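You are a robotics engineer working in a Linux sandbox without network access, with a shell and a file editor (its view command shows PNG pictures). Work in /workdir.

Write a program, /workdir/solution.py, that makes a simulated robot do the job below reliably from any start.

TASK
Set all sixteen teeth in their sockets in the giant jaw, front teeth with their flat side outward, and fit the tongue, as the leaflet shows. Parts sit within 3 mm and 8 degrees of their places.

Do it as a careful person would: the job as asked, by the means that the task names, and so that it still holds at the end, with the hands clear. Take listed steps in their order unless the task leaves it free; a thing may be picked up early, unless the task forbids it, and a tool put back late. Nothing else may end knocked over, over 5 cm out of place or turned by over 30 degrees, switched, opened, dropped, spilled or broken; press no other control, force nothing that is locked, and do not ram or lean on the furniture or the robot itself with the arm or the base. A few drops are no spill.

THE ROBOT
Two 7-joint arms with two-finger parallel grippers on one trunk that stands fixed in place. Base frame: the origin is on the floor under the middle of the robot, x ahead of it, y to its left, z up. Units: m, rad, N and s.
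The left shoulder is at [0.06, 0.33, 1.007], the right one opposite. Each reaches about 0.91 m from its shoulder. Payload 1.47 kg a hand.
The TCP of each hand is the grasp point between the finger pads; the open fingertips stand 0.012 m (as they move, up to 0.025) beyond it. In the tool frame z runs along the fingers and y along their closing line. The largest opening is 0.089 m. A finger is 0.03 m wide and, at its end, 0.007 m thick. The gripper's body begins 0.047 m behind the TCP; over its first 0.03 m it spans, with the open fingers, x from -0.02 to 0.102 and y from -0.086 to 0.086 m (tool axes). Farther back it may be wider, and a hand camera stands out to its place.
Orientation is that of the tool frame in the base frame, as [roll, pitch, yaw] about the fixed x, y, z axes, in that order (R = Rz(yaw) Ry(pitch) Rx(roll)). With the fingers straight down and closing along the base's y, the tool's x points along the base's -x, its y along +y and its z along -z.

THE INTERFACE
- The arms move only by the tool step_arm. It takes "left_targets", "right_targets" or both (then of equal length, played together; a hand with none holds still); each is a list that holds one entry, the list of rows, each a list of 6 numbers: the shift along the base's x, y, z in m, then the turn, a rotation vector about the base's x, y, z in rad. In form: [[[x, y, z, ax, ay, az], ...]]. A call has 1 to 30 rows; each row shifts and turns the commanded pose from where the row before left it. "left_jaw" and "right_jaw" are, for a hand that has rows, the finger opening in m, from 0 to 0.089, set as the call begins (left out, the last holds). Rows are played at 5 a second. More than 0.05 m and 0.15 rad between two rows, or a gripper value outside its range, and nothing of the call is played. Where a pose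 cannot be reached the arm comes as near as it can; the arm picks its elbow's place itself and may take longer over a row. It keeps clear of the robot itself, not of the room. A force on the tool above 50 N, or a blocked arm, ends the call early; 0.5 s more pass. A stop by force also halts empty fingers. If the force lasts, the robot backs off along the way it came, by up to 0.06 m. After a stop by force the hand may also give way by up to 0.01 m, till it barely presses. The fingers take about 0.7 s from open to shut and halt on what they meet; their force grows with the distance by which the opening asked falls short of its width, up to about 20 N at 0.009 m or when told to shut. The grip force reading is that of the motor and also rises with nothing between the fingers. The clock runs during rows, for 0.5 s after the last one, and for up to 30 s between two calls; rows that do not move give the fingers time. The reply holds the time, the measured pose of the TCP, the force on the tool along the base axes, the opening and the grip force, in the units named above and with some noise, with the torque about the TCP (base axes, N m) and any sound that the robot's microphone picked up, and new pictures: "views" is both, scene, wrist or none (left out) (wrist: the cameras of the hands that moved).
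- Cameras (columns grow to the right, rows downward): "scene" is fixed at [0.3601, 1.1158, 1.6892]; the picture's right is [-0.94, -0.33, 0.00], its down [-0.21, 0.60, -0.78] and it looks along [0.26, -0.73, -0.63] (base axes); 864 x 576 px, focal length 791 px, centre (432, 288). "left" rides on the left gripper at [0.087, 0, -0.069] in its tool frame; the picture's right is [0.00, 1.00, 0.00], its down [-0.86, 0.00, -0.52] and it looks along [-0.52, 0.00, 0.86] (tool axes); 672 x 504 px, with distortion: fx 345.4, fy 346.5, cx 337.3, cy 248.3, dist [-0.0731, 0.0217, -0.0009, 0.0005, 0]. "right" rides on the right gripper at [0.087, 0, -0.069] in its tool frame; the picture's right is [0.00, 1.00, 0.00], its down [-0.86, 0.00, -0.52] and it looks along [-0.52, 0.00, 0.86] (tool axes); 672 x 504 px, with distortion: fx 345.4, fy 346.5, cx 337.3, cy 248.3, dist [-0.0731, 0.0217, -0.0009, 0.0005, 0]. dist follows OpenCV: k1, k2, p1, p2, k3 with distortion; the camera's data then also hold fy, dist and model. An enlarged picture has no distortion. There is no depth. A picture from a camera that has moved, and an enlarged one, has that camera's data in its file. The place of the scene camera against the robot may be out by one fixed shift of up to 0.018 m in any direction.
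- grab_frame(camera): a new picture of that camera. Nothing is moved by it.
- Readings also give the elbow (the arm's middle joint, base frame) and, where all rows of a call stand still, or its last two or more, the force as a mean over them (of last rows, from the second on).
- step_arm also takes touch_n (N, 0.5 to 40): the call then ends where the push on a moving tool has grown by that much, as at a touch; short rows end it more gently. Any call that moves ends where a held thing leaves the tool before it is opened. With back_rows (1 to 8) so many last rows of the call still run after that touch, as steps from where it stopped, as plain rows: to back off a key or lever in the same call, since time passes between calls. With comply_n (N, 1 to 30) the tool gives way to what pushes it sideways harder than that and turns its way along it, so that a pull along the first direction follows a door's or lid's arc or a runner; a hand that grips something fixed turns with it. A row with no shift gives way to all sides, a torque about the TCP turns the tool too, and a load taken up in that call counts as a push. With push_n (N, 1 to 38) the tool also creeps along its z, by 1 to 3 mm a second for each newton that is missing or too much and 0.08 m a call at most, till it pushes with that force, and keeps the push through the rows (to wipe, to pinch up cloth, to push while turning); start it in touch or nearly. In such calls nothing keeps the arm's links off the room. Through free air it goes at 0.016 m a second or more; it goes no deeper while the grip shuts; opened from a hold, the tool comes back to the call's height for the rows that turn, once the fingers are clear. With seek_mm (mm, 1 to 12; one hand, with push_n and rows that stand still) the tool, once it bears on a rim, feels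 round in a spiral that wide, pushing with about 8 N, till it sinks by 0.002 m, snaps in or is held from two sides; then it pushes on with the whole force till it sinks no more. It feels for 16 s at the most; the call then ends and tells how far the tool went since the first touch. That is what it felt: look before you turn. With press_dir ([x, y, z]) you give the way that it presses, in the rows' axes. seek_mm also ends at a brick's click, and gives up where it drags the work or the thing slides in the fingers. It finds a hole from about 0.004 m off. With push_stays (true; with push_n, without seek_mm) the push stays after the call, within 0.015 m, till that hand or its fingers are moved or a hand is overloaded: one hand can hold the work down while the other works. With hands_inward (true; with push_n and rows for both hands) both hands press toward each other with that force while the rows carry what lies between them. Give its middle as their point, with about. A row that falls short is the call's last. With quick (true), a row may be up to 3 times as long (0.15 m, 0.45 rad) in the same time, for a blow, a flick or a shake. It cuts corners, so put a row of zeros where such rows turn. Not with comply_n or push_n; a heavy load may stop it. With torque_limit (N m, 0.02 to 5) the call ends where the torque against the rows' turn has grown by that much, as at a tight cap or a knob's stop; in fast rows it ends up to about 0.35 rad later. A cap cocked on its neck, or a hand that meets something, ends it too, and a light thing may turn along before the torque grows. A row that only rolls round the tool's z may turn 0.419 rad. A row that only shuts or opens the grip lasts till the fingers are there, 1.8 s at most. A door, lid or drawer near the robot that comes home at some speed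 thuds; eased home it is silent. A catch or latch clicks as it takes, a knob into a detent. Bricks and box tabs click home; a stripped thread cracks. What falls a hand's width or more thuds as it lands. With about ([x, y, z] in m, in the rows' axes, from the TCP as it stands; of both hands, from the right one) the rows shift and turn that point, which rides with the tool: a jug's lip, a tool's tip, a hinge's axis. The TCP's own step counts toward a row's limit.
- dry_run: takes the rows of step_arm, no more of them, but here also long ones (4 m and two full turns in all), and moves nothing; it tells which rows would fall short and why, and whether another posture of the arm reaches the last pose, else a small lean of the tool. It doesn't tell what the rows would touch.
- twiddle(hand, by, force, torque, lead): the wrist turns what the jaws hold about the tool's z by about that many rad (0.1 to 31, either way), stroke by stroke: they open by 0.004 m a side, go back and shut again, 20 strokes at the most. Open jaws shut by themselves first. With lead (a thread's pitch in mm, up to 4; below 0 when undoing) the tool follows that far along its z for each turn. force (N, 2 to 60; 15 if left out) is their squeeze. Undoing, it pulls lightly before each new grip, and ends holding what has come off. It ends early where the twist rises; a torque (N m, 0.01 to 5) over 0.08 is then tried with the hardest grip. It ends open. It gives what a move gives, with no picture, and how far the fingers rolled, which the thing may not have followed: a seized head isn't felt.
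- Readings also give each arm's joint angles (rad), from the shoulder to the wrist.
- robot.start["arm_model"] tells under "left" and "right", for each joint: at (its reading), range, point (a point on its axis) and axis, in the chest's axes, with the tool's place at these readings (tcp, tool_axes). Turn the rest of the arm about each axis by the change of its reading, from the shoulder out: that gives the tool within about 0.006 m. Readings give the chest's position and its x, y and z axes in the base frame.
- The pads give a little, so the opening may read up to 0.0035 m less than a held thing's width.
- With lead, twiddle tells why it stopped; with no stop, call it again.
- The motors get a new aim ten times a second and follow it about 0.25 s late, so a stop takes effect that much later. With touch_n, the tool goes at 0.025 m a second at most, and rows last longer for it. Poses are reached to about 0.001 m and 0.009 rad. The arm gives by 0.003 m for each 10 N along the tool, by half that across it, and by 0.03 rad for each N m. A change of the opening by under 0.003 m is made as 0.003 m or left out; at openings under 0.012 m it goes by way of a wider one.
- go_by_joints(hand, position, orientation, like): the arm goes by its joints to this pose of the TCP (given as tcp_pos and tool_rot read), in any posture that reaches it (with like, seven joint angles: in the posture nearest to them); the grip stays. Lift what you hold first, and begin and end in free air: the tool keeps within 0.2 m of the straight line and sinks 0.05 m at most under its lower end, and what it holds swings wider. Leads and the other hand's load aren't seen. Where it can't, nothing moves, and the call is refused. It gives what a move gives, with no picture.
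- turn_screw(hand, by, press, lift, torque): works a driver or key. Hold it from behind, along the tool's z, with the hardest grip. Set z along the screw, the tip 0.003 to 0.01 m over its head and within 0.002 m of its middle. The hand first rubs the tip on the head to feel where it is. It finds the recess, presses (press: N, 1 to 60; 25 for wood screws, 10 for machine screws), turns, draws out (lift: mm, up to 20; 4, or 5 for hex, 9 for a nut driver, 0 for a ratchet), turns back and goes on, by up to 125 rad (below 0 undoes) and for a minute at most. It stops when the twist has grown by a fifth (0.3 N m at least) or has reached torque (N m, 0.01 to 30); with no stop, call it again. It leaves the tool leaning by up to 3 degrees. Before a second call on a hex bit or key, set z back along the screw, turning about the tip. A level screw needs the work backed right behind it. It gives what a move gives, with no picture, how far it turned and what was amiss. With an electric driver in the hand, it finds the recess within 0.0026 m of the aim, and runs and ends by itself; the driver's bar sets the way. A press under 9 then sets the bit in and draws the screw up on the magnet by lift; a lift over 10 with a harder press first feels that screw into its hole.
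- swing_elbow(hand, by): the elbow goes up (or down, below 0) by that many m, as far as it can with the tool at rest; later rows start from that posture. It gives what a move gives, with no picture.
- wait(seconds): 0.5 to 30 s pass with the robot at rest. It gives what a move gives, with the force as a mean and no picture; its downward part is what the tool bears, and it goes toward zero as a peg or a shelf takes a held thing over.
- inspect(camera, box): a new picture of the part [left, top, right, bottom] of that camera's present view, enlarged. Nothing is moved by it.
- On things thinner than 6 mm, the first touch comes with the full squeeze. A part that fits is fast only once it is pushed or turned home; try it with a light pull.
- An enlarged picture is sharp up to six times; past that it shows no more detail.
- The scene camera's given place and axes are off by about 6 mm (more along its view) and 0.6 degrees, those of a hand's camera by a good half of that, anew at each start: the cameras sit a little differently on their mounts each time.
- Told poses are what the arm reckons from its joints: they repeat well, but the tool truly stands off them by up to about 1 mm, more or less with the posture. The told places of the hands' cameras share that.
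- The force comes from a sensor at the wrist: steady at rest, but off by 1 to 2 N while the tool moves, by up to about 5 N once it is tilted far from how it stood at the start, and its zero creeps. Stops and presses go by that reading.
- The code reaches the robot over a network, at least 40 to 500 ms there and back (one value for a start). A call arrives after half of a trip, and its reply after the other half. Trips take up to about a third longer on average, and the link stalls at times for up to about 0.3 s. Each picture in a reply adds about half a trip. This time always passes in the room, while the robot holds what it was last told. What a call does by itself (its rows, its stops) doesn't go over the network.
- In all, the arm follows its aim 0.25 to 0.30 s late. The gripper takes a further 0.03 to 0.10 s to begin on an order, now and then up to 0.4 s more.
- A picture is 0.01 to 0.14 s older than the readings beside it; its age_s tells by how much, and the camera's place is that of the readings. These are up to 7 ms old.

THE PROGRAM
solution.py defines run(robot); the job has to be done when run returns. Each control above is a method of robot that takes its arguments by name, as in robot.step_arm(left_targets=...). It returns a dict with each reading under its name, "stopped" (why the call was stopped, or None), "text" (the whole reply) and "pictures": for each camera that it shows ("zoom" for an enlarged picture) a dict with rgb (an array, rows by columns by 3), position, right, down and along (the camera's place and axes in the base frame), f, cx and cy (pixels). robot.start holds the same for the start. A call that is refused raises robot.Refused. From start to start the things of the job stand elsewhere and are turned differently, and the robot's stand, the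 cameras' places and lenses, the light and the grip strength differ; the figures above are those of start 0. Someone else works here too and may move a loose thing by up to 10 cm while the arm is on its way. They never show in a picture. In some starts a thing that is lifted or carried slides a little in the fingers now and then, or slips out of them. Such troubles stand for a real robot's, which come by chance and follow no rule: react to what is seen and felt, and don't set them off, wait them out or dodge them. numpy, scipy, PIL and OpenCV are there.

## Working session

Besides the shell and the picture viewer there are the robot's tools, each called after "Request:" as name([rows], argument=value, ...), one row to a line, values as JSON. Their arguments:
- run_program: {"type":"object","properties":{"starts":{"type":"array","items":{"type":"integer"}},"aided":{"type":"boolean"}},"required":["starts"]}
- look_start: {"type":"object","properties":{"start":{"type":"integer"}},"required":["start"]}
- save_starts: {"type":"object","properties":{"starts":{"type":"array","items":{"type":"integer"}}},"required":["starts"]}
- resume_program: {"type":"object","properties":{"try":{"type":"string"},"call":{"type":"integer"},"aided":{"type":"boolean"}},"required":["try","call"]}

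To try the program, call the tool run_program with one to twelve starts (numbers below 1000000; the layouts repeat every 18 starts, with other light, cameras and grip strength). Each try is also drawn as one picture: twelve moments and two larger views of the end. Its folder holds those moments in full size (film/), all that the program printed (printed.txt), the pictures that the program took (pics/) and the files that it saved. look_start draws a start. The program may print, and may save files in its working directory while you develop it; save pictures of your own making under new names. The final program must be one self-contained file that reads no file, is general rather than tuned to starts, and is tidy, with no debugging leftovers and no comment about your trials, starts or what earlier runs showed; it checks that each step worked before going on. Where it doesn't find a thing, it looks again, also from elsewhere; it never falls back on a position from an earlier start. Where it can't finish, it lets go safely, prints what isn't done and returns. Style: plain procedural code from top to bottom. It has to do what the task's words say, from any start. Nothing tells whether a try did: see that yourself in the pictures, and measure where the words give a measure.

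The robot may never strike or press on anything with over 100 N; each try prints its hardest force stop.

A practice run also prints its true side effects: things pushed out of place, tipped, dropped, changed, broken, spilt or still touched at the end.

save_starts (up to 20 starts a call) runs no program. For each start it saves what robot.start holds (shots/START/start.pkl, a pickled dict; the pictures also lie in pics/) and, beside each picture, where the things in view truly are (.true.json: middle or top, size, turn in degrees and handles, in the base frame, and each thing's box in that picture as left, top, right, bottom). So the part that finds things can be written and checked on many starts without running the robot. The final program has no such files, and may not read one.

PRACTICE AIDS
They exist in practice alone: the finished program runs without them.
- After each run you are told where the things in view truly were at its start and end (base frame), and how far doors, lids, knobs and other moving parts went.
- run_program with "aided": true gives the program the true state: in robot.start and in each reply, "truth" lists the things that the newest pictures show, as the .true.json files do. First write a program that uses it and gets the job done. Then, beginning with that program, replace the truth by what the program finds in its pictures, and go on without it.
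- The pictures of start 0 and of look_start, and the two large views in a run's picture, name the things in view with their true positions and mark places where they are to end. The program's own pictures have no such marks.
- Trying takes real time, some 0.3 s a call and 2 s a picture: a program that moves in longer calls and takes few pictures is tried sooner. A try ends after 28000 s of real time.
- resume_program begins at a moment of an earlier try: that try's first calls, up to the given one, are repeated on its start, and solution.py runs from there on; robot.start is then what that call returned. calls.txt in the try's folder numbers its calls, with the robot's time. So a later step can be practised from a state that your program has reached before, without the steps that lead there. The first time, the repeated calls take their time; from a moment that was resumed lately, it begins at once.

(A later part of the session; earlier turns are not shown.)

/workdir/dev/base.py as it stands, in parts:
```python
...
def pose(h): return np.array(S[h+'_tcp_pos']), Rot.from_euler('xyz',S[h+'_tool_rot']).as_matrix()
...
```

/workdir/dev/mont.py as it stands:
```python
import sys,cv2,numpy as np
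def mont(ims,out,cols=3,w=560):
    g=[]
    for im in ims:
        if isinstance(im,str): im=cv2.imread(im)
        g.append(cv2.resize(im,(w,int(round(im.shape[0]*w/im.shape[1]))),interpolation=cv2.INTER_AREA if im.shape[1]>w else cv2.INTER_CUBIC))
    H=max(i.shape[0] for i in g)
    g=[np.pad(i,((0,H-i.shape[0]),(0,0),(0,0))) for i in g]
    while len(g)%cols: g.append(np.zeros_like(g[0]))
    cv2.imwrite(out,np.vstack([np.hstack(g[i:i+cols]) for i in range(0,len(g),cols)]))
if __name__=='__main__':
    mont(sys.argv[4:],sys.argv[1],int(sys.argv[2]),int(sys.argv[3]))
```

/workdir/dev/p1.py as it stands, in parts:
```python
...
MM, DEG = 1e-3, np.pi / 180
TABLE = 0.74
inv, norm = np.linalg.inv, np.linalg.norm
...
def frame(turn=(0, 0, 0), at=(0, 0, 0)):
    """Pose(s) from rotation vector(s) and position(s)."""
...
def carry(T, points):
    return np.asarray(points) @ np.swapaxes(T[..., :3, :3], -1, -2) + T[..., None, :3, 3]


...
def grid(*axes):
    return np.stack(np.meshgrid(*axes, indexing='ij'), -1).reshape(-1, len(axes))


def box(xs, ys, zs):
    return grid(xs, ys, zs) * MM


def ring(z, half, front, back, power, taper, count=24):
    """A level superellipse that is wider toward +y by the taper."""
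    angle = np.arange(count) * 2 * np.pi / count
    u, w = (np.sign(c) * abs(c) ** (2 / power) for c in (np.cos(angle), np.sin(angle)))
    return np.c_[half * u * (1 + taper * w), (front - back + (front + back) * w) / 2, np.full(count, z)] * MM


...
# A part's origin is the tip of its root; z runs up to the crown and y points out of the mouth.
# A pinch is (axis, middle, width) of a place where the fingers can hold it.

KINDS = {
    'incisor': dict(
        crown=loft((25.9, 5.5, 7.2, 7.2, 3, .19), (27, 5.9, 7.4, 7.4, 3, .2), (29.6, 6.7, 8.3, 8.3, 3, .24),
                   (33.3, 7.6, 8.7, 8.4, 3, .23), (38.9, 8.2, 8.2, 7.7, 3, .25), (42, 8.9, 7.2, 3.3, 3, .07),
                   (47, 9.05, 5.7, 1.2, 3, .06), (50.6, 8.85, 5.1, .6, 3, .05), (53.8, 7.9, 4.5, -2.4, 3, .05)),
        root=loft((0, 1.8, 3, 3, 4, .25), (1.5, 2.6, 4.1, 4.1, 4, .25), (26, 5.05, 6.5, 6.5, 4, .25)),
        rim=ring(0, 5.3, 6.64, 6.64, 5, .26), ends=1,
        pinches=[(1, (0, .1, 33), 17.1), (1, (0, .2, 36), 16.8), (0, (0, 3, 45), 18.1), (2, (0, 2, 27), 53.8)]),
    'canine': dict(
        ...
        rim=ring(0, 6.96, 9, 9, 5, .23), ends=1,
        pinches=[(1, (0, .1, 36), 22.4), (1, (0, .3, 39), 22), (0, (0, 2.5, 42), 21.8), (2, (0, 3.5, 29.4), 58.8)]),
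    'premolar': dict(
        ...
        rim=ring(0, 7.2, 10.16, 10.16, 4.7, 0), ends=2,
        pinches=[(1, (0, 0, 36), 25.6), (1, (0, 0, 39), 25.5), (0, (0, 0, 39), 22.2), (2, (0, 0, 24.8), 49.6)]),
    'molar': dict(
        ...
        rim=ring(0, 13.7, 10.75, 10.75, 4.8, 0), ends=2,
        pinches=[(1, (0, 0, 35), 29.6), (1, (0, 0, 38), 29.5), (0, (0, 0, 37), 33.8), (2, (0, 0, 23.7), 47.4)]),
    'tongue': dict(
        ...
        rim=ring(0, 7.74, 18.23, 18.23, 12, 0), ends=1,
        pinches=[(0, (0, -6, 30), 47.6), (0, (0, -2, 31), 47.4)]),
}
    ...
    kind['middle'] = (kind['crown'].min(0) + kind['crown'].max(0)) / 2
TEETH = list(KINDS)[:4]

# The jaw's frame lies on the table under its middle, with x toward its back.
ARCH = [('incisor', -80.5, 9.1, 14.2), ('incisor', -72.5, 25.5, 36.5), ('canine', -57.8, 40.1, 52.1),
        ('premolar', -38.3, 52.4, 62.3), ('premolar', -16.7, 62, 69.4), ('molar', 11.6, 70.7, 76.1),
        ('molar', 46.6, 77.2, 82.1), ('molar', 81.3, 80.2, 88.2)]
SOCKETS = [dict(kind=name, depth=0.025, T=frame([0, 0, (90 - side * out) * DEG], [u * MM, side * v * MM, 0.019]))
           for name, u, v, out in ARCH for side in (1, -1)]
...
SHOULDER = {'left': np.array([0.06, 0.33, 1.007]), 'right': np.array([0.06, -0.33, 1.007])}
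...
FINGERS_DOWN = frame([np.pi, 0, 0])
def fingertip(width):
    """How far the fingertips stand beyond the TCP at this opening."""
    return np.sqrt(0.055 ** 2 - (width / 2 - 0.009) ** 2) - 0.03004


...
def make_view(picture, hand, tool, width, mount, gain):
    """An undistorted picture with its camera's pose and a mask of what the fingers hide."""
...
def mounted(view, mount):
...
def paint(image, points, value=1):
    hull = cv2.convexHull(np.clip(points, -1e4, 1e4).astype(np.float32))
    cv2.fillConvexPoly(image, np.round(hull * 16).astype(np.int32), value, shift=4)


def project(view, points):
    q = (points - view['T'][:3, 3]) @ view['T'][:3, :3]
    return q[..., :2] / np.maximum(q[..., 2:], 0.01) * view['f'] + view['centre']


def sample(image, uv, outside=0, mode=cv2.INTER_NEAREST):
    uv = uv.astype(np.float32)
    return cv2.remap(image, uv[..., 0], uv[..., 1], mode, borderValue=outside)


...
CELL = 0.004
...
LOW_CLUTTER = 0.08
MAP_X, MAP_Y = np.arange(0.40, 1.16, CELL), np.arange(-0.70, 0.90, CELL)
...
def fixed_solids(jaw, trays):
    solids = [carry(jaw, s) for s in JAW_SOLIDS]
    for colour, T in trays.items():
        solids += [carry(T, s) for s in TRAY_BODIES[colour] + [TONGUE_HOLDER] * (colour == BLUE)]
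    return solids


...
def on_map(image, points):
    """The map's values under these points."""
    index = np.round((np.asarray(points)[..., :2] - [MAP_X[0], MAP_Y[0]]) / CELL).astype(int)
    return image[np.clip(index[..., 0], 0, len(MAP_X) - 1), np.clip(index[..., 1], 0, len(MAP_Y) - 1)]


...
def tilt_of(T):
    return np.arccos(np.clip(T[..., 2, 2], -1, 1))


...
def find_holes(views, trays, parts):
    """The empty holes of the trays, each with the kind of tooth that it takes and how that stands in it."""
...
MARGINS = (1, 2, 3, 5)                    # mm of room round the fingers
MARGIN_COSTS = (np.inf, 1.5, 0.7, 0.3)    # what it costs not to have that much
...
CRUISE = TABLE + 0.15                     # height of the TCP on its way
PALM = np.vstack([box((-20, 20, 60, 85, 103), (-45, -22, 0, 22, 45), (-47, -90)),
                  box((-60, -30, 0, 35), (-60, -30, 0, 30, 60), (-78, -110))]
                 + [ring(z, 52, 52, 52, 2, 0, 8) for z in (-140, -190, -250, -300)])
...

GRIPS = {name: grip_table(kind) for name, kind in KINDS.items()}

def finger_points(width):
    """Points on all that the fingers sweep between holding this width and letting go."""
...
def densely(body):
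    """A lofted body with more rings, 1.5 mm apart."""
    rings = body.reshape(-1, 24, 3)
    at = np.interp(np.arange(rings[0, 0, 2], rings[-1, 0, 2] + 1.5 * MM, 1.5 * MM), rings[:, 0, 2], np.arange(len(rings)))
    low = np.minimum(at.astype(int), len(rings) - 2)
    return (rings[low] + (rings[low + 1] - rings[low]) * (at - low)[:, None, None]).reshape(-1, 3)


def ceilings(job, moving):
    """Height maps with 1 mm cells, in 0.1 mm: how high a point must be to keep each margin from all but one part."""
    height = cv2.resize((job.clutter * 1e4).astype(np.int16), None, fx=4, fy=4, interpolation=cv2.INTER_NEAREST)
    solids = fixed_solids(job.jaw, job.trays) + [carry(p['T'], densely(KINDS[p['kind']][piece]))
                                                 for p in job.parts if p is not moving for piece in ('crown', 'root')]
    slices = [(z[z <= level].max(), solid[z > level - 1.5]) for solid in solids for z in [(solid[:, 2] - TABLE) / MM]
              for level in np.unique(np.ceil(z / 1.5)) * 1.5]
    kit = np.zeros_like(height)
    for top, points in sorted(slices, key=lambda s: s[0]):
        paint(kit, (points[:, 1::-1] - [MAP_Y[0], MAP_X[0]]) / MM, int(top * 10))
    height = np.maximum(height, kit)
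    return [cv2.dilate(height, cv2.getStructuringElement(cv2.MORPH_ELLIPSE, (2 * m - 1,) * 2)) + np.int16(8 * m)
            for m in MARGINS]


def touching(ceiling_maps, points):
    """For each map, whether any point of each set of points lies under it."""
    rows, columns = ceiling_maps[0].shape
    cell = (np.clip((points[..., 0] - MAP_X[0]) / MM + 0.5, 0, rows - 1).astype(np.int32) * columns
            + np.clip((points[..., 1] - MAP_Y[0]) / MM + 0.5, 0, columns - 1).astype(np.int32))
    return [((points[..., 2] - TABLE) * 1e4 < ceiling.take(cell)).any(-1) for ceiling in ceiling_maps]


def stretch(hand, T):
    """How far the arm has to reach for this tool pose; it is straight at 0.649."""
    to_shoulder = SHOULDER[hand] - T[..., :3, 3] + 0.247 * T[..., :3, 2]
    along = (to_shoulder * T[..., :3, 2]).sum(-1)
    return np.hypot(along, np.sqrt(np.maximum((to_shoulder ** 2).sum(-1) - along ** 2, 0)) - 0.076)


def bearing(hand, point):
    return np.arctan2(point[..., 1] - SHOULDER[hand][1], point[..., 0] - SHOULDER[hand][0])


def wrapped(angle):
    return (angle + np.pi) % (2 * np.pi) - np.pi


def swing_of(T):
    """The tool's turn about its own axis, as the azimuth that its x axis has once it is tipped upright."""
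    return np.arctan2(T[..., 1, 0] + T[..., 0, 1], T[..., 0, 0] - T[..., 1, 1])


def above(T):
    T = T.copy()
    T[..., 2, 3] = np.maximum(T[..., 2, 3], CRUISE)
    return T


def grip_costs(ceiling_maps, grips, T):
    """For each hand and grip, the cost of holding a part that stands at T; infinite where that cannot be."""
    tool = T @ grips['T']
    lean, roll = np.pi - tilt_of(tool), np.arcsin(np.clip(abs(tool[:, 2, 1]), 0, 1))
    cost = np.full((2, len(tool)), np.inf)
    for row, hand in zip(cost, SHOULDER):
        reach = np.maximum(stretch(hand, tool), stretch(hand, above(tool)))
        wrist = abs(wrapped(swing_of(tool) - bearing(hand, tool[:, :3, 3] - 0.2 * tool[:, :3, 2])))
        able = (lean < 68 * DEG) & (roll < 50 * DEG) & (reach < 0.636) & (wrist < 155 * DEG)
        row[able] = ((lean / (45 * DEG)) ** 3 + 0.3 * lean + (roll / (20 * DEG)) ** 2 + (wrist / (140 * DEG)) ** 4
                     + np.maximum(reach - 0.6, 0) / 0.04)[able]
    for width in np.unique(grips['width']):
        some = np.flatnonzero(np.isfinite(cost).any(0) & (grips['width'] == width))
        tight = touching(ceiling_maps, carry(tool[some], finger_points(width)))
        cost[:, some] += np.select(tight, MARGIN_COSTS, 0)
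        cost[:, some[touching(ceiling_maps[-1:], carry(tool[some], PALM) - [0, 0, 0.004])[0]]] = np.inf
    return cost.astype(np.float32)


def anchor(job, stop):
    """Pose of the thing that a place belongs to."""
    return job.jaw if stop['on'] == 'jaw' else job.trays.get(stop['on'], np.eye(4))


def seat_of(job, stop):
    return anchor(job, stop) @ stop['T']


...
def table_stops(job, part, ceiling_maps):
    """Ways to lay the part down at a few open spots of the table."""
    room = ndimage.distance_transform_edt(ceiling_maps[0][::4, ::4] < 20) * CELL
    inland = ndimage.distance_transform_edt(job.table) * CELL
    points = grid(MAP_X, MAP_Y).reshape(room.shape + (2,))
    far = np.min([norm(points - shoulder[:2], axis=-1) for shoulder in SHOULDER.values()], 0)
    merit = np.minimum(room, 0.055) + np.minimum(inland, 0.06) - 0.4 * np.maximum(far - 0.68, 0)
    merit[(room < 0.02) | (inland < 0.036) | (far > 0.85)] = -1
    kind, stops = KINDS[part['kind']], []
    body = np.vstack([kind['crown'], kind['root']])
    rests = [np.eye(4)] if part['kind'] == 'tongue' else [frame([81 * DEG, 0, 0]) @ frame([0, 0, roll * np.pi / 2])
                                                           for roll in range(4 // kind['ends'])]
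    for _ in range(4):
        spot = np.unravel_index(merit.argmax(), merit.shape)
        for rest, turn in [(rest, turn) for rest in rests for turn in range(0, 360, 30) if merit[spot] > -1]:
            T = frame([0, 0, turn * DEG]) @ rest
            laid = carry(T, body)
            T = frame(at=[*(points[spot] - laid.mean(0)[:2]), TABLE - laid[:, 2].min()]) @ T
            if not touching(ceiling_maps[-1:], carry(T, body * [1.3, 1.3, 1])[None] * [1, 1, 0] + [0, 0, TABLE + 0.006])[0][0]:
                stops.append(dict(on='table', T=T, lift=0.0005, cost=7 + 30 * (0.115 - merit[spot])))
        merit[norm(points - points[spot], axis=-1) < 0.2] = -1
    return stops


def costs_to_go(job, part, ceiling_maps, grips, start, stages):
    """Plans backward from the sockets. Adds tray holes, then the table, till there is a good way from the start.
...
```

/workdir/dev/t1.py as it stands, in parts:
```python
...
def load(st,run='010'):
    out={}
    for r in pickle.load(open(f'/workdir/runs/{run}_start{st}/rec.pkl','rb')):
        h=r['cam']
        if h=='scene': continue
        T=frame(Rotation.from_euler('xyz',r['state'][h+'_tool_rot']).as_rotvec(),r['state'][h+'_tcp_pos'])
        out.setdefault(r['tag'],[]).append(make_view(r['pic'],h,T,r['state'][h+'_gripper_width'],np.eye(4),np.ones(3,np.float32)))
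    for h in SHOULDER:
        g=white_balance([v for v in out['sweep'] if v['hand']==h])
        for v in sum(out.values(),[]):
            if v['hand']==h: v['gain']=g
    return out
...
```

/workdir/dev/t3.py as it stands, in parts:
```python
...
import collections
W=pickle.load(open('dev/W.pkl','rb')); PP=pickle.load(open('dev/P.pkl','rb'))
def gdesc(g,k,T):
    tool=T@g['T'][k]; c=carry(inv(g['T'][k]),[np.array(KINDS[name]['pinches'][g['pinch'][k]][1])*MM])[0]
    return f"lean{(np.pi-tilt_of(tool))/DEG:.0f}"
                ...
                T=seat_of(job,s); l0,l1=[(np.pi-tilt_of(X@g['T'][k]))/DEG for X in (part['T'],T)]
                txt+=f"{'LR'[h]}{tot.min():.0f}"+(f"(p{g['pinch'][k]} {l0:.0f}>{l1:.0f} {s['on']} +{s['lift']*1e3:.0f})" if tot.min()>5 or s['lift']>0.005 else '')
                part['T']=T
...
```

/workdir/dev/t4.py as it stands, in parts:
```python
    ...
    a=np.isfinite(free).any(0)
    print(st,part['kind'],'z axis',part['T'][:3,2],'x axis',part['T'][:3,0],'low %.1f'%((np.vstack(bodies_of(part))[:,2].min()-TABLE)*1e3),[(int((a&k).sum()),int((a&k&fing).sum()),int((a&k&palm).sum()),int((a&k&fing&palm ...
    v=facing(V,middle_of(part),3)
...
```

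Request:
run_program(starts=[12], aided=true)

```text
start 12: the program ran to its end; ended at 29 s after 9 calls; force stops 0; side effects: none; picture: runs/011_start12/film.png
truly, at the start (base frame, m): giant jaw middle [0.74, 0.13, 0.762], turned -90.0 degrees; incisor tooth middle [0.815, 0.484, 0.767], turned -175.0 degrees; incisor tooth middle [0.704, 0.358, 0.772], turned -90.0 degrees; incisor tooth middle [0.66, -0.173, 0.772], turned -90.0 degrees; incisor tooth middle [0.622, -0.044, 0.767], turned -4.0 degrees; canine tooth middle [0.704, 0.468, 0.774], turned -90.0 degrees; canine tooth middle [0.66, -0.228, 0.774], turned -90.0 degrees; premolar tooth middle [0.644, 0.357, 0.77], turned -90.0 degrees; premolar tooth middle [0.704, 0.303, 0.77], turned -90.0 degrees; premolar tooth middle [0.685, -0.01, 0.765], turned -87.0 degrees; premolar tooth middle [0.769, -0.07, 0.748], turned -55.0 degrees; molar tooth middle [0.644, 0.468, 0.769], turned -90.0 degrees; molar tooth middle [0.644, 0.303, 0.769], turned -90.0 degrees; molar tooth middle [0.704, 0.413, 0.769], turned -90.0 degrees; molar tooth middle [0.66, -0.118, 0.769], turned -90.0 degrees; molar tooth middle [0.72, -0.173, 0.769], turned -90.0 degrees
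truly, at the end (base frame, m): giant jaw middle [0.74, 0.13, 0.762], turned -90.0 degrees; incisor tooth middle [0.815, 0.484, 0.767], turned -175.0 degrees; incisor tooth middle [0.704, 0.358, 0.772], turned -90.0 degrees; incisor tooth middle [0.66, -0.173, 0.772], turned -90.0 degrees; incisor tooth middle [0.622, -0.044, 0.767], turned -4.0 degrees; canine tooth middle [0.704, 0.468, 0.774], turned -90.0 degrees; canine tooth middle [0.66, -0.228, 0.774], turned -90.0 degrees; premolar tooth middle [0.644, 0.357, 0.77], turned -90.0 degrees; premolar tooth middle [0.704, 0.303, 0.77], turned -90.0 degrees; premolar tooth middle [0.685, -0.01, 0.765], turned -87.0 degrees; premolar tooth middle [0.769, -0.07, 0.748], turned -55.0 degrees; molar tooth middle [0.644, 0.468, 0.769], turned -90.0 degrees; molar tooth middle [0.644, 0.303, 0.769], turned -90.0 degrees; molar tooth middle [0.704, 0.413, 0.769], turned -90.0 degrees; molar tooth middle [0.66, -0.118, 0.769], turned -90.0 degrees; molar tooth middle [0.72, -0.173, 0.769], turned -90.0 degrees
```

```bash
cd /workdir; cat > dev/t5.py <<'E'
from t1 import *
def tool(s,h): return frame(Rotation.from_euler('xyz',s[h+'_tool_rot']).as_rotvec(),s[h+'_tcp_pos'])
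ims=[]
for i,r in enumerate(pickle.load(open(f'/workdir/runs/011_start12/rec.pkl','rb'))):
    v=make_view(r['pic'],'right',tool(r['state'],'right'),0.08,np.eye(4),np.ones(3))
    T=tool(r['state'],'left'); ax=0 if i==0 else 1
    a,z=np.meshgrid(np.arange(-110,130,.4),np.arange(-240,30,.4)); P=np.zeros(a.shape+(3,)); P[...,ax]=a*MM; P[...,2]=z*MM
    im=sample(r['pic']['rgb'],project(v,carry(T,P.reshape(-1,3))).reshape(a.shape+(2,)),0,cv2.INTER_CUBIC)[...,::-1].copy()
    for g in range(-100,130,20): x=int((g+110)/.4); cv2.line(im,(x,0),(x,700),(0,0,255),1); cv2.putText(im,str(g),(x+2,12),0,.4,(255,0,0))
    for g in range(-220,30,20): y=int((g+240)/.4); cv2.line(im,(0,y),(700,y),(0,0,255),1); cv2.putText(im,str(g),(2,y-2),0,.4,(255,0,0))
    ims.append(im)
mont(ims,'v/a.png',3,600)
E
OMP_NUM_THREADS=1 python dev/t5.py
```

```text
(no output)
```

View /workdir/v/a.png

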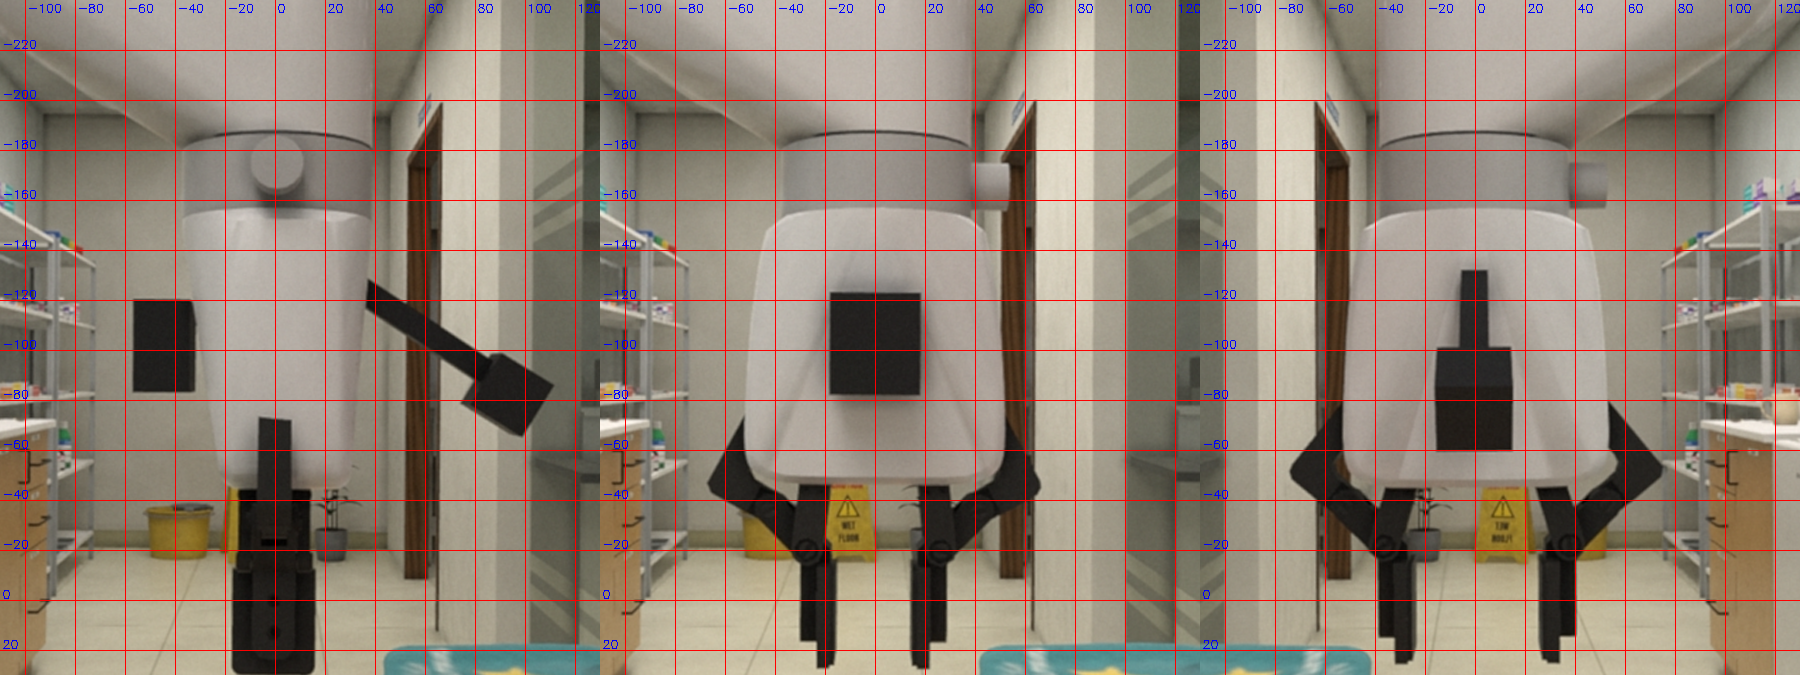

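```bash
cd /workdir; python - <<'E'
s=open('dev/p1.py').read()
def rep(a,b,n=1):
    global s
    assert s.count(a)>=1,a
    s=s.replace(a,b)
rep("pinches=[(1, (0, .1, 33), 17.1), (1, (0, .2, 36), 16.8), (0, (0, 3, 45), 18.1), (2, (0, 2, 27), 53.8)]),",
    "pinches=[(Y, (0, .1, 33), 17.1, 0), (Y, (0, .2, 36), 16.8, .2), (X, (0, 2.3, 45), 18.1, .8)]),")
rep("pinches=[(1, (0, .1, 36), 22.4), (1, (0, .3, 39), 22), (0, (0, 2.5, 42), 21.8), (2, (0, 3.5, 29.4), 58.8)]),",
    "pinches=[(Y, (0, .1, 36), 22.4, 0), (Y, (0, .3, 39), 22, .2), (X, (0, 2.5, 42), 21.8, .8)]),")
rep("pinches=[(1, (0, 0, 36), 25.6), (1, (0, 0, 39), 25.5), (0, (0, 0, 39), 22.2), (2, (0, 0, 24.8), 49.6)]),",
    "pinches=[(Y, (0, 0, 36), 25.6, 0), (Y, (0, 0, 39), 25.5, .2), (X, (0, 0, 39), 22.2, .8)]),")
rep("pinches=[(1, (0, 0, 35), 29.6), (1, (0, 0, 38), 29.5), (0, (0, 0, 37), 33.8), (2, (0, 0, 23.7), 47.4)]),",
    "pinches=[(Y, (0, 0, 35), 29.6, 0), (Y, (0, 0, 38), 29.5, .2), (X, (0, 0, 37), 33.8, .8)]),")
rep("pinches=[(0, (0, -6, 30), 47.6), (0, (0, -2, 31), 47.4)]),",
    "pinches=[((1, 0, slope), (0, -5, 29), 47.6, 4 * abs(slope)) for slope in (0, .15, -.15, .27, -.27)]),")
rep("# A pinch is (axis, middle, width) of a place where the fingers can hold it.\n","# A pinch is (axis, middle, width, cost) of a place where the fingers can hold it.\n\nX, Y, Z = np.eye(3)")
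rep("""TEETH = list(KINDS)[:4]
""","""TEETH = list(KINDS)[:4]
for name in TEETH:
    length = KINDS[name]['crown'][:, 2].max() / MM
    KINDS[name]['pinches'] += [(Z + 0.16 * low, (Z + 0.16 * low) * length / 2 - 1.5 * low, length + 0.5, 4)
                               for low in (X, -X, Y, -Y)]
""")
a=s.index("PALM = np.vstack"); b=s.index("GRIPS = {")
s=s[:a]+'''PALM = np.vstack([box((-22, 0, 27), (-52, -26, 0, 26, 52), (-48, -74)), box((-32, 34), (-52, 0, 52), (-100, -125)),
                  box((-55,), (-16, 0, 16), (-83, -101, -119)), box((75, 111), (-13, 13), (-82,)),
                  box((99,), (-13, 13), (-66,))] + [ring(z, 48, 48, 48, 2, 0, 8) for z in (-150, -190, -230, -280)])
WRIST = np.vstack([ring(-20, 55, 55, 55, 2, 0, 8), ring(-50, 30, 30, 30, 2, 0, 8)])


def grip_table(kind):
    """Every way to pinch a kind of part: tool poses in the part's frame, widths and costs."""
    poses, widths, costs = [], [], []
    lean, side, across, deep = grid(np.arange(48) * 7.5 * DEG, (0, np.pi), (-11, -8, -4, 0, 4, 8, 11), (3.5, 5.5, 8, 12)).T
    for axis, middle, width, cost in kind['pinches']:
        closing = frame(Rotation.align_vectors([axis], [Y])[0].as_rotvec(), np.array(middle) * MM)
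        poses.append(closing @ FINGERS_DOWN @ frame(np.outer(lean, Y)) @ frame(np.outer(side, Z))
                     @ frame(at=np.c_[-across * MM, 0 * deep, deep * MM - fingertip(width * MM)]))
        from_edge = np.minimum(deep, 15 - abs(across))
        widths.append(np.full(len(lean), width * MM))
        costs.append(cost + 0.1 * np.maximum(8 - from_edge, 0) ** 2 + 0.02 * abs(across))
    return dict(T=np.concatenate(poses), width=np.concatenate(widths), cost=np.concatenate(costs))


'''+s[b:]
rep("+ np.int16(8 * m)\n","+ np.int16(8 * m - 8)\n")
a=s.index("def stretch("); b=s.index("def bearing(")
s=s[:a]+'''def wrist_of(hand, T):
    """Where the last bending joint lies for this tool pose."""
    behind = T[..., :3, 3] - 0.247 * T[..., :3, 2]
    aside = np.cross(T[..., :3, 2], np.cross(SHOULDER[hand] - behind, T[..., :3, 2]))
    return behind + 0.076 * aside / norm(aside, axis=-1, keepdims=True)


def stretch(hand, T):
    """How far the arm has to reach for this tool pose; it is straight at 0.649."""
    return norm(wrist_of(hand, T) - SHOULDER[hand], axis=-1)


'''+s[b:]
rep("""                     + np.maximum(reach - 0.6, 0) / 0.04)[able]
""","""                     + np.maximum(reach - 0.6, 0) / 0.04)[able]
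        row[np.flatnonzero(able)[touching(ceiling_maps[-1:], wrist_of(hand, tool[able])[:, None] + WRIST)[0]]] = np.inf
""")
open('dev/p1.py','w').write(s)
s=open('dev/t3.py').read()
s=s.replace("g['pinch'][k]","k//2688")
open('dev/t3.py','w').write(s)
s=open('dev/t4.py').read()
s=s.replace("for n in range(4) for k in [g['pinch']==n]","for n in range(7) for k in [np.arange(len(a))//2688==n]")
open('dev/t4.py','w').write(s)
E
OMP_NUM_THREADS=1 python dev/t4.py; OMP_NUM_THREADS=1 python dev/t3.py
```

```text
0 molar z axis [-0.02 -0.04 -1.  ] x axis [ 0.93 -0.36 -0.01] low 1.2 [(170, 56, 0, 0), (170, 36, 0, 0), (0, 0, 0, 0), (0, 0, 0, 0), (0, 0, 0, 0), (0, 0, 0, 0), (0, 0, 0, 0)]
1 premolar z axis [-0.97  0.18  0.18] x axis [0.19 0.98 0.01] low -0.6 [(0, 0, 0, 0), (0, 0, 0, 0), (422, 0, 167, 0), (218, 0, 4, 0), (224, 0, 0, 0), (446, 0, 26, 0), (32, 0, 0, 0)]
7 incisor z axis [-0.85  0.51  0.09] x axis [ 0.51  0.86 -0.08] low 0.2 [(0, 0, 0, 0), (0, 0, 0, 0), (840, 86, 509, 79), (842, 0, 420, 0), (984, 0, 334, 0), (952, 0, 487, 0), (826, 0, 348, 0)]
10 incisor z axis [-0.97  0.21  0.13] x axis [0.22 0.98 0.02] low -1.4 [(0, 0, 0, 0), (0, 0, 0, 0), (815, 82, 589, 73), (1008, 0, 557, 0), (1008, 0, 337, 0), (1008, 0, 558, 0), (964, 0, 200, 0)]
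10 molar z axis [-0.75 -0.61 -0.25] x axis [-0.6   0.79 -0.11] low -0.1 [(0, 0, 0, 0), (0, 0, 0, 0), (334, 106, 58, 24), (0, 0, 0, 0), (212, 54, 22, 10), (288, 0, 67, 0), (0, 0, 0, 0)]
17 molar z axis [0.97 0.14 0.21] x axis [ 0.19  0.1  -0.98] low -1.1 [(194, 32, 16, 15), (190, 38, 19, 17), (0, 0, 0, 0), (0, 0, 0, 0), (538, 0, 289, 0), (180, 10, 5, 2), (0, 0, 0, 0)]
0 7s cimpmmpimpimpimc iR2 iL1 iL1 iL4 cL0 cR6(p1 53>53 jaw +0) pL0 pL1 pL1 pR4 mL1 mL1 mL2 mR7(p2 15>15 5 +0)L2 mR7(p2 15>15 5 +0)L2 m FAIL[885.68 498.63 752.4 ] t177 inf tL2
1 6s cimpmmcimpimpimc iL1 iL1 iL1 iL2 cL1 cL2 pL0 pL0 pL1 p FAIL[713.46  96.97 753.  ] t79 inf mL2 mL1 mL1 mL1 mL1 mR6(p0 15>15 5 +0)L2 tL2
3 4s cimpmmpimpimpimc iR10(p2 14>15 5 +0)L1 iR9(p1 8>7 5 +0)L2 iL1 iL1 cL1 cL3 pL3 pL0 pL1 pL1 mL4 mR9(p2 8>7 5 +0)L4 mL1 mL1 mL1 mL2 tL4
4 9s cimcmmpimpimpimc iL1 iL6(p1 45>45 jaw +4) iL1 i FAIL[591.96 535.26 747.94] t119 inf cL2 cR3 pL0 pL0 pL1 pL3 mL1 mL1 mL1 mL4 mL9(p2 38>38 4 +0)L1 mL2 tL2
5 3s cimpmmpimpimpimc iR2 iR2 iL2 iL1 cL0 cR2 pL1 pR2 pL0 pL1 mL1 mL2 mR3 mR4 mL1 mL1 tL2
7 10s cimpmmpimpimpimc iL1 iR2 iR2 iL22(p2 5>2 table +0)L12(p2 66>15 4 +0)L1 cL0 cR2 pL1 pR1 pL1 pR1 mL6(p2 23>23 4 +0)L1 mL1 mL1 mR2 mR3 mR7(p0 0>0 5 +0)L3 tL2
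9 3s cimpmmpimpimpimc iL1 iL1 iR2 iR1 cL1 cR1 pL0 pL1 pR1 pR1 mL1 mL1 mL1 mR2 mR2 mR2 tL2
10 12s cimpmmpimcipimc iR17(p2 1>2 table +0)L7(p2 66>15 jaw +0) iR3 iL1 iL1 cL1 cR2 pL0 pL1 pR2 pL1 mL2 mR3 mR4 mL1 mL1 m FAIL[867.53 457.37 755.14] t105 2.8 tL2
13 3s cimcmmpimpimpimc iR2 iL1 iL1 iL3 cL0 cL4 pL9(p1 28>52 jaw +8) pR2 pL0 pL1 mL1 mL2 mR3 mL1 mR5 mL2 tL2
14 3s cimpmmpimpimpimc iR3 iL1 iL1 iR2 cL1 cR0 pL0 pL1 pR0 pR1 mL1 mL1 mL1 mR1 mR2 mL4 tL2
15 3s cimcmmcimpimpimc iR1 iR2 iL1 iL1 cL2 cR1 pR2 pR1 pL1 pL1 mL1 mR2 mR2 mL2 mL2 mR3 tL3
17 6s cimpmmpimpimpimc iR1 iL1 iL1 iR1 cL1 cR1 pL1 pL1 pR1 pR1 mL1 mL1 mR1 mR2 mR2 m FAIL[835.12 410.16 755.9 ] t78 1.0 tL3
```

```bash
cd /workdir; python - <<'E'
s=open('dev/p1.py').read()
def rep(a,b,n=1):
    global s
    assert s.count(a)>=1,a
    s=s.replace(a,b)
rep("for roll in range(4 // kind['ends'])]","for roll in range(4)]")
a=s.index("def ceilings("); b=s.index("def touching(")
s=s[:a]+'''def ceilings(job, moving):
    """Height maps with 1 mm cells, in 0.1 mm: how high a point must be to keep each margin from all but one part.

    The last map is for the rest of the hand, and takes the clutter to be as tall as it may be.
    """
    clutter = cv2.resize((job.clutter * 1e4).astype(np.int16), None, fx=4, fy=4, interpolation=cv2.INTER_NEAREST)
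    clutter[:max(0, 4 * job.table.any(1).argmax() - 20)] = -1000
    solids = fixed_solids(job.jaw, job.trays) + [carry(p['T'], densely(KINDS[p['kind']][piece]))
                                                 for p in job.parts if p is not moving for piece in ('crown', 'root')]
    slices = [(z[z <= level].max(), solid[z > level - 1.5]) for solid in solids for z in [(solid[:, 2] - TABLE) / MM]
              for level in np.unique(np.ceil(z / 1.5)) * 1.5]
    kit = np.full_like(clutter, -1000)
    for top, points in sorted(slices, key=lambda s: s[0]):
        paint(kit, (points[:, 1::-1] - [MAP_Y[0], MAP_X[0]]) / MM, int(top * 10))
    least = np.maximum(kit, np.where(clutter > LOW_CLUTTER * 1e4 + 10, clutter, np.minimum(clutter, 200)))
    return [cv2.dilate(height, cv2.getStructuringElement(cv2.MORPH_ELLIPSE, (2 * m - 1,) * 2)) + np.int16(8 * m - 8)
            for height, m in [(least, m) for m in MARGINS] + [(np.maximum(kit, clutter), 5)]]


'''+s[b:]
a=s.index("def grip_costs("); b=s.index("def anchor(")
s=s[:a]+'''def grip_costs(ceiling_maps, grips, T):
    """For each hand and grip, the cost of holding a part that stands at T; infinite where that cannot be."""
    tool = T @ grips['T']
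    lean, roll = np.pi - tilt_of(tool), np.arcsin(np.clip(abs(tool[:, 2, 1]), 0, 1))
    cost = np.full((2, len(tool)), np.inf, np.float32)
    some = np.flatnonzero((lean < 76 * DEG) & (roll < 50 * DEG))
    for row, hand in zip(cost, SHOULDER):
        reach = np.maximum(stretch(hand, tool[some]), stretch(hand, above(tool[some])))
        twist = abs(wrapped(swing_of(tool[some]) - bearing(hand, tool[some, :3, 3] - 0.2 * tool[some, :3, 2])))
        able = (reach < 0.636) & (twist < 155 * DEG)
        k = some[able]
        row[k] = ((lean[k] / (45 * DEG)) ** 3 + 0.3 * lean[k] + (roll[k] / (20 * DEG)) ** 2
                  + (twist[able] / (140 * DEG)) ** 4 + np.maximum(reach[able] - 0.6, 0) / 0.04
                  + np.select(touching(ceiling_maps[-2:], wrist_of(hand, tool[k])[:, None] + WRIST), (np.inf, 3), 0))
    for width in np.unique(grips['width']):
        k = np.flatnonzero(np.isfinite(cost).any(0) & (grips['width'] == width))
        cost[:, k] += np.select(touching(ceiling_maps[-2:], carry(tool[k], PALM) - [0, 0, 0.002]), (np.inf, 3), 0)
        k = k[np.isfinite(cost[:, k]).any(0)]
        cost[:, k] += np.select(touching(ceiling_maps[:-1], carry(tool[k], finger_points(width))), MARGIN_COSTS, 0)
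    return cost


'''+s[b:]
rep("room = ndimage.distance_transform_edt(ceiling_maps[0][::4, ::4] < 20) * CELL","room = ndimage.distance_transform_edt(ceiling_maps[0][::4, ::4] < 20) * CELL")
open('dev/p1.py','w').write(s)
E
cat > dev/t6.py <<'E'
from t1 import *
from types import SimpleNamespace
import copy
W=pickle.load(open('dev/W.pkl','rb')); PP=pickle.load(open('dev/P.pkl','rb'))
rng=np.random.default_rng(int(sys.argv[1]))
def plan(job,part):
    txt=''; name=part['kind']
    for step in range(4):
        C=ceilings(job,part); g=GRIPS[name]; start=grip_costs(C,g,part['T'])+g['cost']
        stops,tot=costs_to_go(job,part,C,g,start,np.inf)
        if not tot.size or not np.isfinite(tot.min()): txt+=f" FAIL {start.min():.1f}"; break
        s,h,k=np.unravel_index(tot.argmin(),tot.shape); s=stops[s]
        T=seat_of(job,s); l0,l1=[(np.pi-tilt_of(X@g['T'][k]))/DEG for X in (part['T'],T)]
        txt+=f"{'LR'[h]}{tot.min():.0f}"+(f"(p{k//2688} {l0:.0f}>{l1:.0f} {s['on']} +{s['lift']*1e3:.0f})" if tot.min()>5 or s['lift']>0.005 else '')
        part['T']=T
        if s['on']=='jaw': part['socket']=s['socket']; break
    return txt
for st in rng.choice([5,9,14,15,13,3],4):
    V=load(st)['sweep']; J,M,TR,H,tab=W[st]
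    for v in V: mounted(v,M[v['hand']])
    parts0=[p for p in PP[st] if p['score']>0.55]
    holes=find_holes(V,TR,parts0)
    for name in TEETH:
        job=SimpleNamespace(jaw=J,trays=TR,clutter=H,table=tab,parts=copy.deepcopy(parts0),holes=holes)
        part=rng.choice([p for p in job.parts if p['kind']==name])
        last=[i for i,s in enumerate(SOCKETS) if s['kind']==name][-1-rng.integers(2)]
        for i,s in enumerate(SOCKETS[:16]):
            if TEETH.index(s['kind'])<=TEETH.index(name) and i!=last:
                p=[p for p in job.parts if p['kind']==s['kind'] and p['socket'] is None and p is not part][0]; p['T']=J@s['T']; p['socket']=i
        C=ceilings(job,part); room=ndimage.distance_transform_edt(C[0][::4,::4]<20)*CELL*(ndimage.distance_transform_edt(tab)>5)
        while 1:
            xy=rng.uniform([.58,-.3],[.88,.55])
            if on_map(room,xy)>0.032 and min(norm(xy-s[:2]) for s in SHOULDER.values())<0.85: break
        roll=rng.choice([0,0,2,1]); yaw=rng.uniform(0,360)
        T=frame([0,0,yaw*DEG])@frame([-81*DEG,0,0])@frame([0,0,roll*np.pi/2]); b=carry(T,np.vstack([KINDS[name]['crown'],KINDS[name]['root']]))
        part['T']=frame(at=[*(xy-b.mean(0)[:2]),TABLE-b[:,2].min()])@T
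        t0=time.time(); txt=plan(job,part)
        print(st,name[:3],xy,roll,int(yaw+90)%360,txt,'%.0fs'%(time.time()-t0))
E
OMP_NUM_THREADS=1 python dev/t3.py 0 1 7 10 17 > /tmp/a.txt & OMP_NUM_THREADS=1 python dev/t6.py 1; wait; cat /tmp/a.txt
```

```text
14 inc [0.87 0.52] 0 284  FAIL inf 5s
14 can [0.84 0.43] 0 45 L25(p2 31>31 table +0)R11(p2 66>15 5 +0)R1 5s
14 pre [0.85 0.06] 2 98  FAIL inf 5s
14 mol [0.86 0.4 ] 2 48 L20(p2 39>39 table +0)R10(p2 28>53 5 +0)R2 6s
15 inc [ 0.58 -0.08] 2 128 R9(p2 43>37 5 +0)R1 0s
15 can [0.87 0.36] 2 14 L18(p2 32>31 table +0)L8(p2 43>37 4 +0)L1 5s
15 pre [0.6  0.12] 2 137 L10(p2 66>15 4 +0)L1 0s
15 mol [ 0.83 -0.19] 2 354 R19(p2 24>24 table +0)R10(p2 28>52 4 +0)L2 6s
13 inc [ 0.86 -0.13] 0 2 R24(p2 39>39 table +0)L12(p2 66>15 4 +0)L1 7s
13 can [0.59 0.12] 0 79 L20(p2 2>2 table +0)R12(p2 73>8 5 +0)R2 8s
13 pre [ 0.59 -0.04] 0 184 L9(p2 43>37 4 +0)L1 0s
13 mol [ 0.81 -0.28] 1 250 R9(p1 36>45 jaw +4) 1s
3 inc [ 0.87 -0.17] 2 141 R14(p2 51>30 5 +0)L2 1s
3 can [ 0.59 -0.15] 2 159 L9(p2 51>30 4 +0)L0 0s
3 pre [0.87 0.38] 0 34 L19(p2 31>31 table +0)L8(p2 43>37 4 +0)L1 10s
3 mol [ 0.59 -0.2 ] 1 219 R9(p1 36>45 5 +0)L2 0s
0 10s cimpmmpimpimpimc iR2 iL1 iL1 iL4 cL0 cR6(p1 53>53 jaw +0) pL0 pL1 pL1 pR4 mL1 mL1 mL2 mR7(p2 15>15 5 +0)L2 mR7(p2 15>15 5 +0)L2 mL22(p0 52>46 table +0)L4 tL2
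1 8s cimpmmcimpimpimc iL1 iL1 iL1 iL2 cL1 cL2 pL0 pL0 pL1 p FAIL[713.46  96.97 753.  ] t79 inf mL2 mL1 mL1 mL1 mL1 mR6(p0 15>15 5 +0)L2 tL2
7 3s cimpmmpimpimpimc iL1 iR2 iR2 iL13(p2 70>15 4 +0)L1 cL0 cR2 pL1 pR1 pL1 pR1 mL6(p2 23>23 4 +0)L1 mL1 mL1 mR2 mR3 mR7(p0 0>0 5 +0)L3 tL2
10 8s cimpmmpimcipimc iL8(p2 68>15 jaw +0) iR3 iL1 iL1 cL1 cR2 pL0 pL1 pR2 pL1 mL2 mR3 mR4 mL1 mL1 mL19(p2 38>13 table +0)L9(p2 43>38 4 +5)L1 tL2
17 9s cimpmmpimpimpimc iR1 iL1 iL1 iR1 cL1 cR1 pL1 pL1 pR1 pR1 mL1 mL1 mR1 mR2 mR2 mL12(p1 27>24 table +0)L4 tL3
```

Request:
run_program(starts=[5,7], aided=true)

```text
start 5: the program ran to its end; ended at 2528 s after 1652 calls; force stops 0; side effects: tj incisor4 on the floor; tj premolar3 is still touched; picture: runs/012_start5/film.png
truly, at the start (base frame, m): giant jaw middle [0.717, 0.12, 0.762], turned -87.0 degrees; incisor tooth middle [0.644, 0.413, 0.772], turned -90.0 degrees; incisor tooth middle [0.75, 0.486, 0.772], turned -105.0 degrees; incisor tooth middle [0.621, -0.211, 0.767], turned 101.0 degrees; incisor tooth middle [0.64, -0.184, 0.767], turned -150.0 degrees; canine tooth middle [0.704, 0.468, 0.774], turned -90.0 degrees; canine tooth middle [0.68, -0.216, 0.774], turned -88.0 degrees; premolar tooth middle [0.644, 0.357, 0.77], turned -90.0 degrees; premolar tooth middle [0.704, 0.303, 0.77], turned -90.0 degrees; premolar tooth middle [0.673, -0.051, 0.77], turned -88.0 degrees; premolar tooth middle [0.735, -0.103, 0.77], turned -88.0 degrees; molar tooth middle [0.644, 0.468, 0.769], turned -90.0 degrees; molar tooth middle [0.644, 0.303, 0.769], turned -90.0 degrees; molar tooth middle [0.704, 0.413, 0.769], turned -90.0 degrees; molar tooth middle [0.675, -0.106, 0.769], turned -88.0 degrees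; molar tooth middle [0.738, -0.158, 0.769], turned -88.0 degrees
truly, at the end (base frame, m): giant jaw middle [0.717, 0.12, 0.762], turned -87.0 degrees; incisor tooth middle [0.637, 0.107, 0.786], turned -73.0 degrees; incisor tooth middle [0.636, 0.125, 0.786], turned -98.0 degrees; incisor tooth middle [0.645, 0.091, 0.786], turned -48.0 degrees; incisor tooth middle [1.0, -0.441, 0.006], turned 129.0 degrees; canine tooth middle [0.704, 0.468, 0.774], turned -90.0 degrees; canine tooth middle [0.661, 0.077, 0.789], turned -35.0 degrees; premolar tooth middle [0.704, 0.303, 0.77], turned -90.0 degrees; premolar tooth middle [0.413, -0.508, 0.993], turned 153.0 degrees; premolar tooth middle [0.735, -0.103, 0.77], turned -88.0 degrees; molar tooth middle [0.645, 0.467, 0.769], turned -90.0 degrees; molar tooth middle [0.645, 0.303, 0.769], turned -90.0 degrees; molar tooth middle [0.704, 0.413, 0.769], turned -90.0 degrees; molar tooth middle [0.675, -0.106, 0.769], turned -88.0 degrees; molar tooth middle [0.738, -0.158, 0.769], turned -88.0 degrees; molar tooth middle [0.74, -0.213, 0.769], turned -88.0 degrees
Not fitted: 1 x incisor, 1 x canine, 4 x premolar, 6 x molar, 1 x tongue

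start 7: the program ran to its end; ended at 1623 s after 1109 calls; force stops 0; side effects: tj molar4 on the floor; picture: runs/012_start7/film.png
truly, at the start (base frame, m): giant jaw middle [0.734, 0.073, 0.762], turned -89.0 degrees; incisor tooth middle [0.644, 0.363, 0.772], turned -90.0 degrees; incisor tooth middle [0.586, 0.384, 0.748], turned -119.0 degrees; incisor tooth middle [0.642, -0.207, 0.772], turned -97.0 degrees; incisor tooth middle [0.715, -0.105, 0.772], turned -97.0 degrees; canine tooth middle [0.704, 0.417, 0.774], turned -90.0 degrees; canine tooth middle [0.635, -0.262, 0.774], turned -97.0 degrees; premolar tooth middle [0.644, 0.307, 0.77], turned -90.0 degrees; premolar tooth middle [0.704, 0.252, 0.77], turned -90.0 degrees; premolar tooth middle [0.655, -0.098, 0.77], turned -97.0 degrees; premolar tooth middle [0.708, -0.16, 0.77], turned -97.0 degrees; molar tooth middle [0.644, 0.417, 0.769], turned -90.0 degrees; molar tooth middle [0.644, 0.252, 0.769], turned -90.0 degrees; molar tooth middle [0.814, 0.423, 0.764], turned -87.0 degrees; molar tooth middle [0.649, -0.152, 0.769], turned -97.0 degrees; molar tooth middle [0.702, -0.214, 0.769], turned -97.0 degrees
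truly, at the end (base frame, m): giant jaw middle [0.734, 0.073, 0.762], turned -89.0 degrees; incisor tooth middle [0.661, 0.047, 0.786], turned -51.0 degrees; incisor tooth middle [0.661, 0.098, 0.786], turned -126.0 degrees; incisor tooth middle [0.653, 0.063, 0.786], turned -75.0 degrees; incisor tooth middle [0.653, 0.081, 0.786], turned -103.0 degrees; canine tooth middle [0.676, 0.032, 0.789], turned -36.0 degrees; canine tooth middle [0.675, 0.113, 0.789], turned -141.0 degrees; premolar tooth middle [0.694, 0.125, 0.784], turned 28.0 degrees; premolar tooth middle [0.716, 0.135, 0.784], turned 21.0 degrees; premolar tooth middle [0.696, 0.021, 0.784], turned 153.0 degrees; premolar tooth middle [0.718, 0.011, 0.784], turned 160.0 degrees; molar tooth middle [0.744, 0.144, 0.783], turned -165.0 degrees; molar tooth middle [0.779, 0.151, 0.783], turned 9.0 degrees; molar tooth middle [0.814, 0.155, 0.783], turned 3.0 degrees; molar tooth middle [0.104, -0.7, 0.012], turned 131.0 degrees; molar tooth middle [0.781, -0.003, 0.783], turned 173.0 degrees
Not fitted: 1 x molar, 1 x tongue
```

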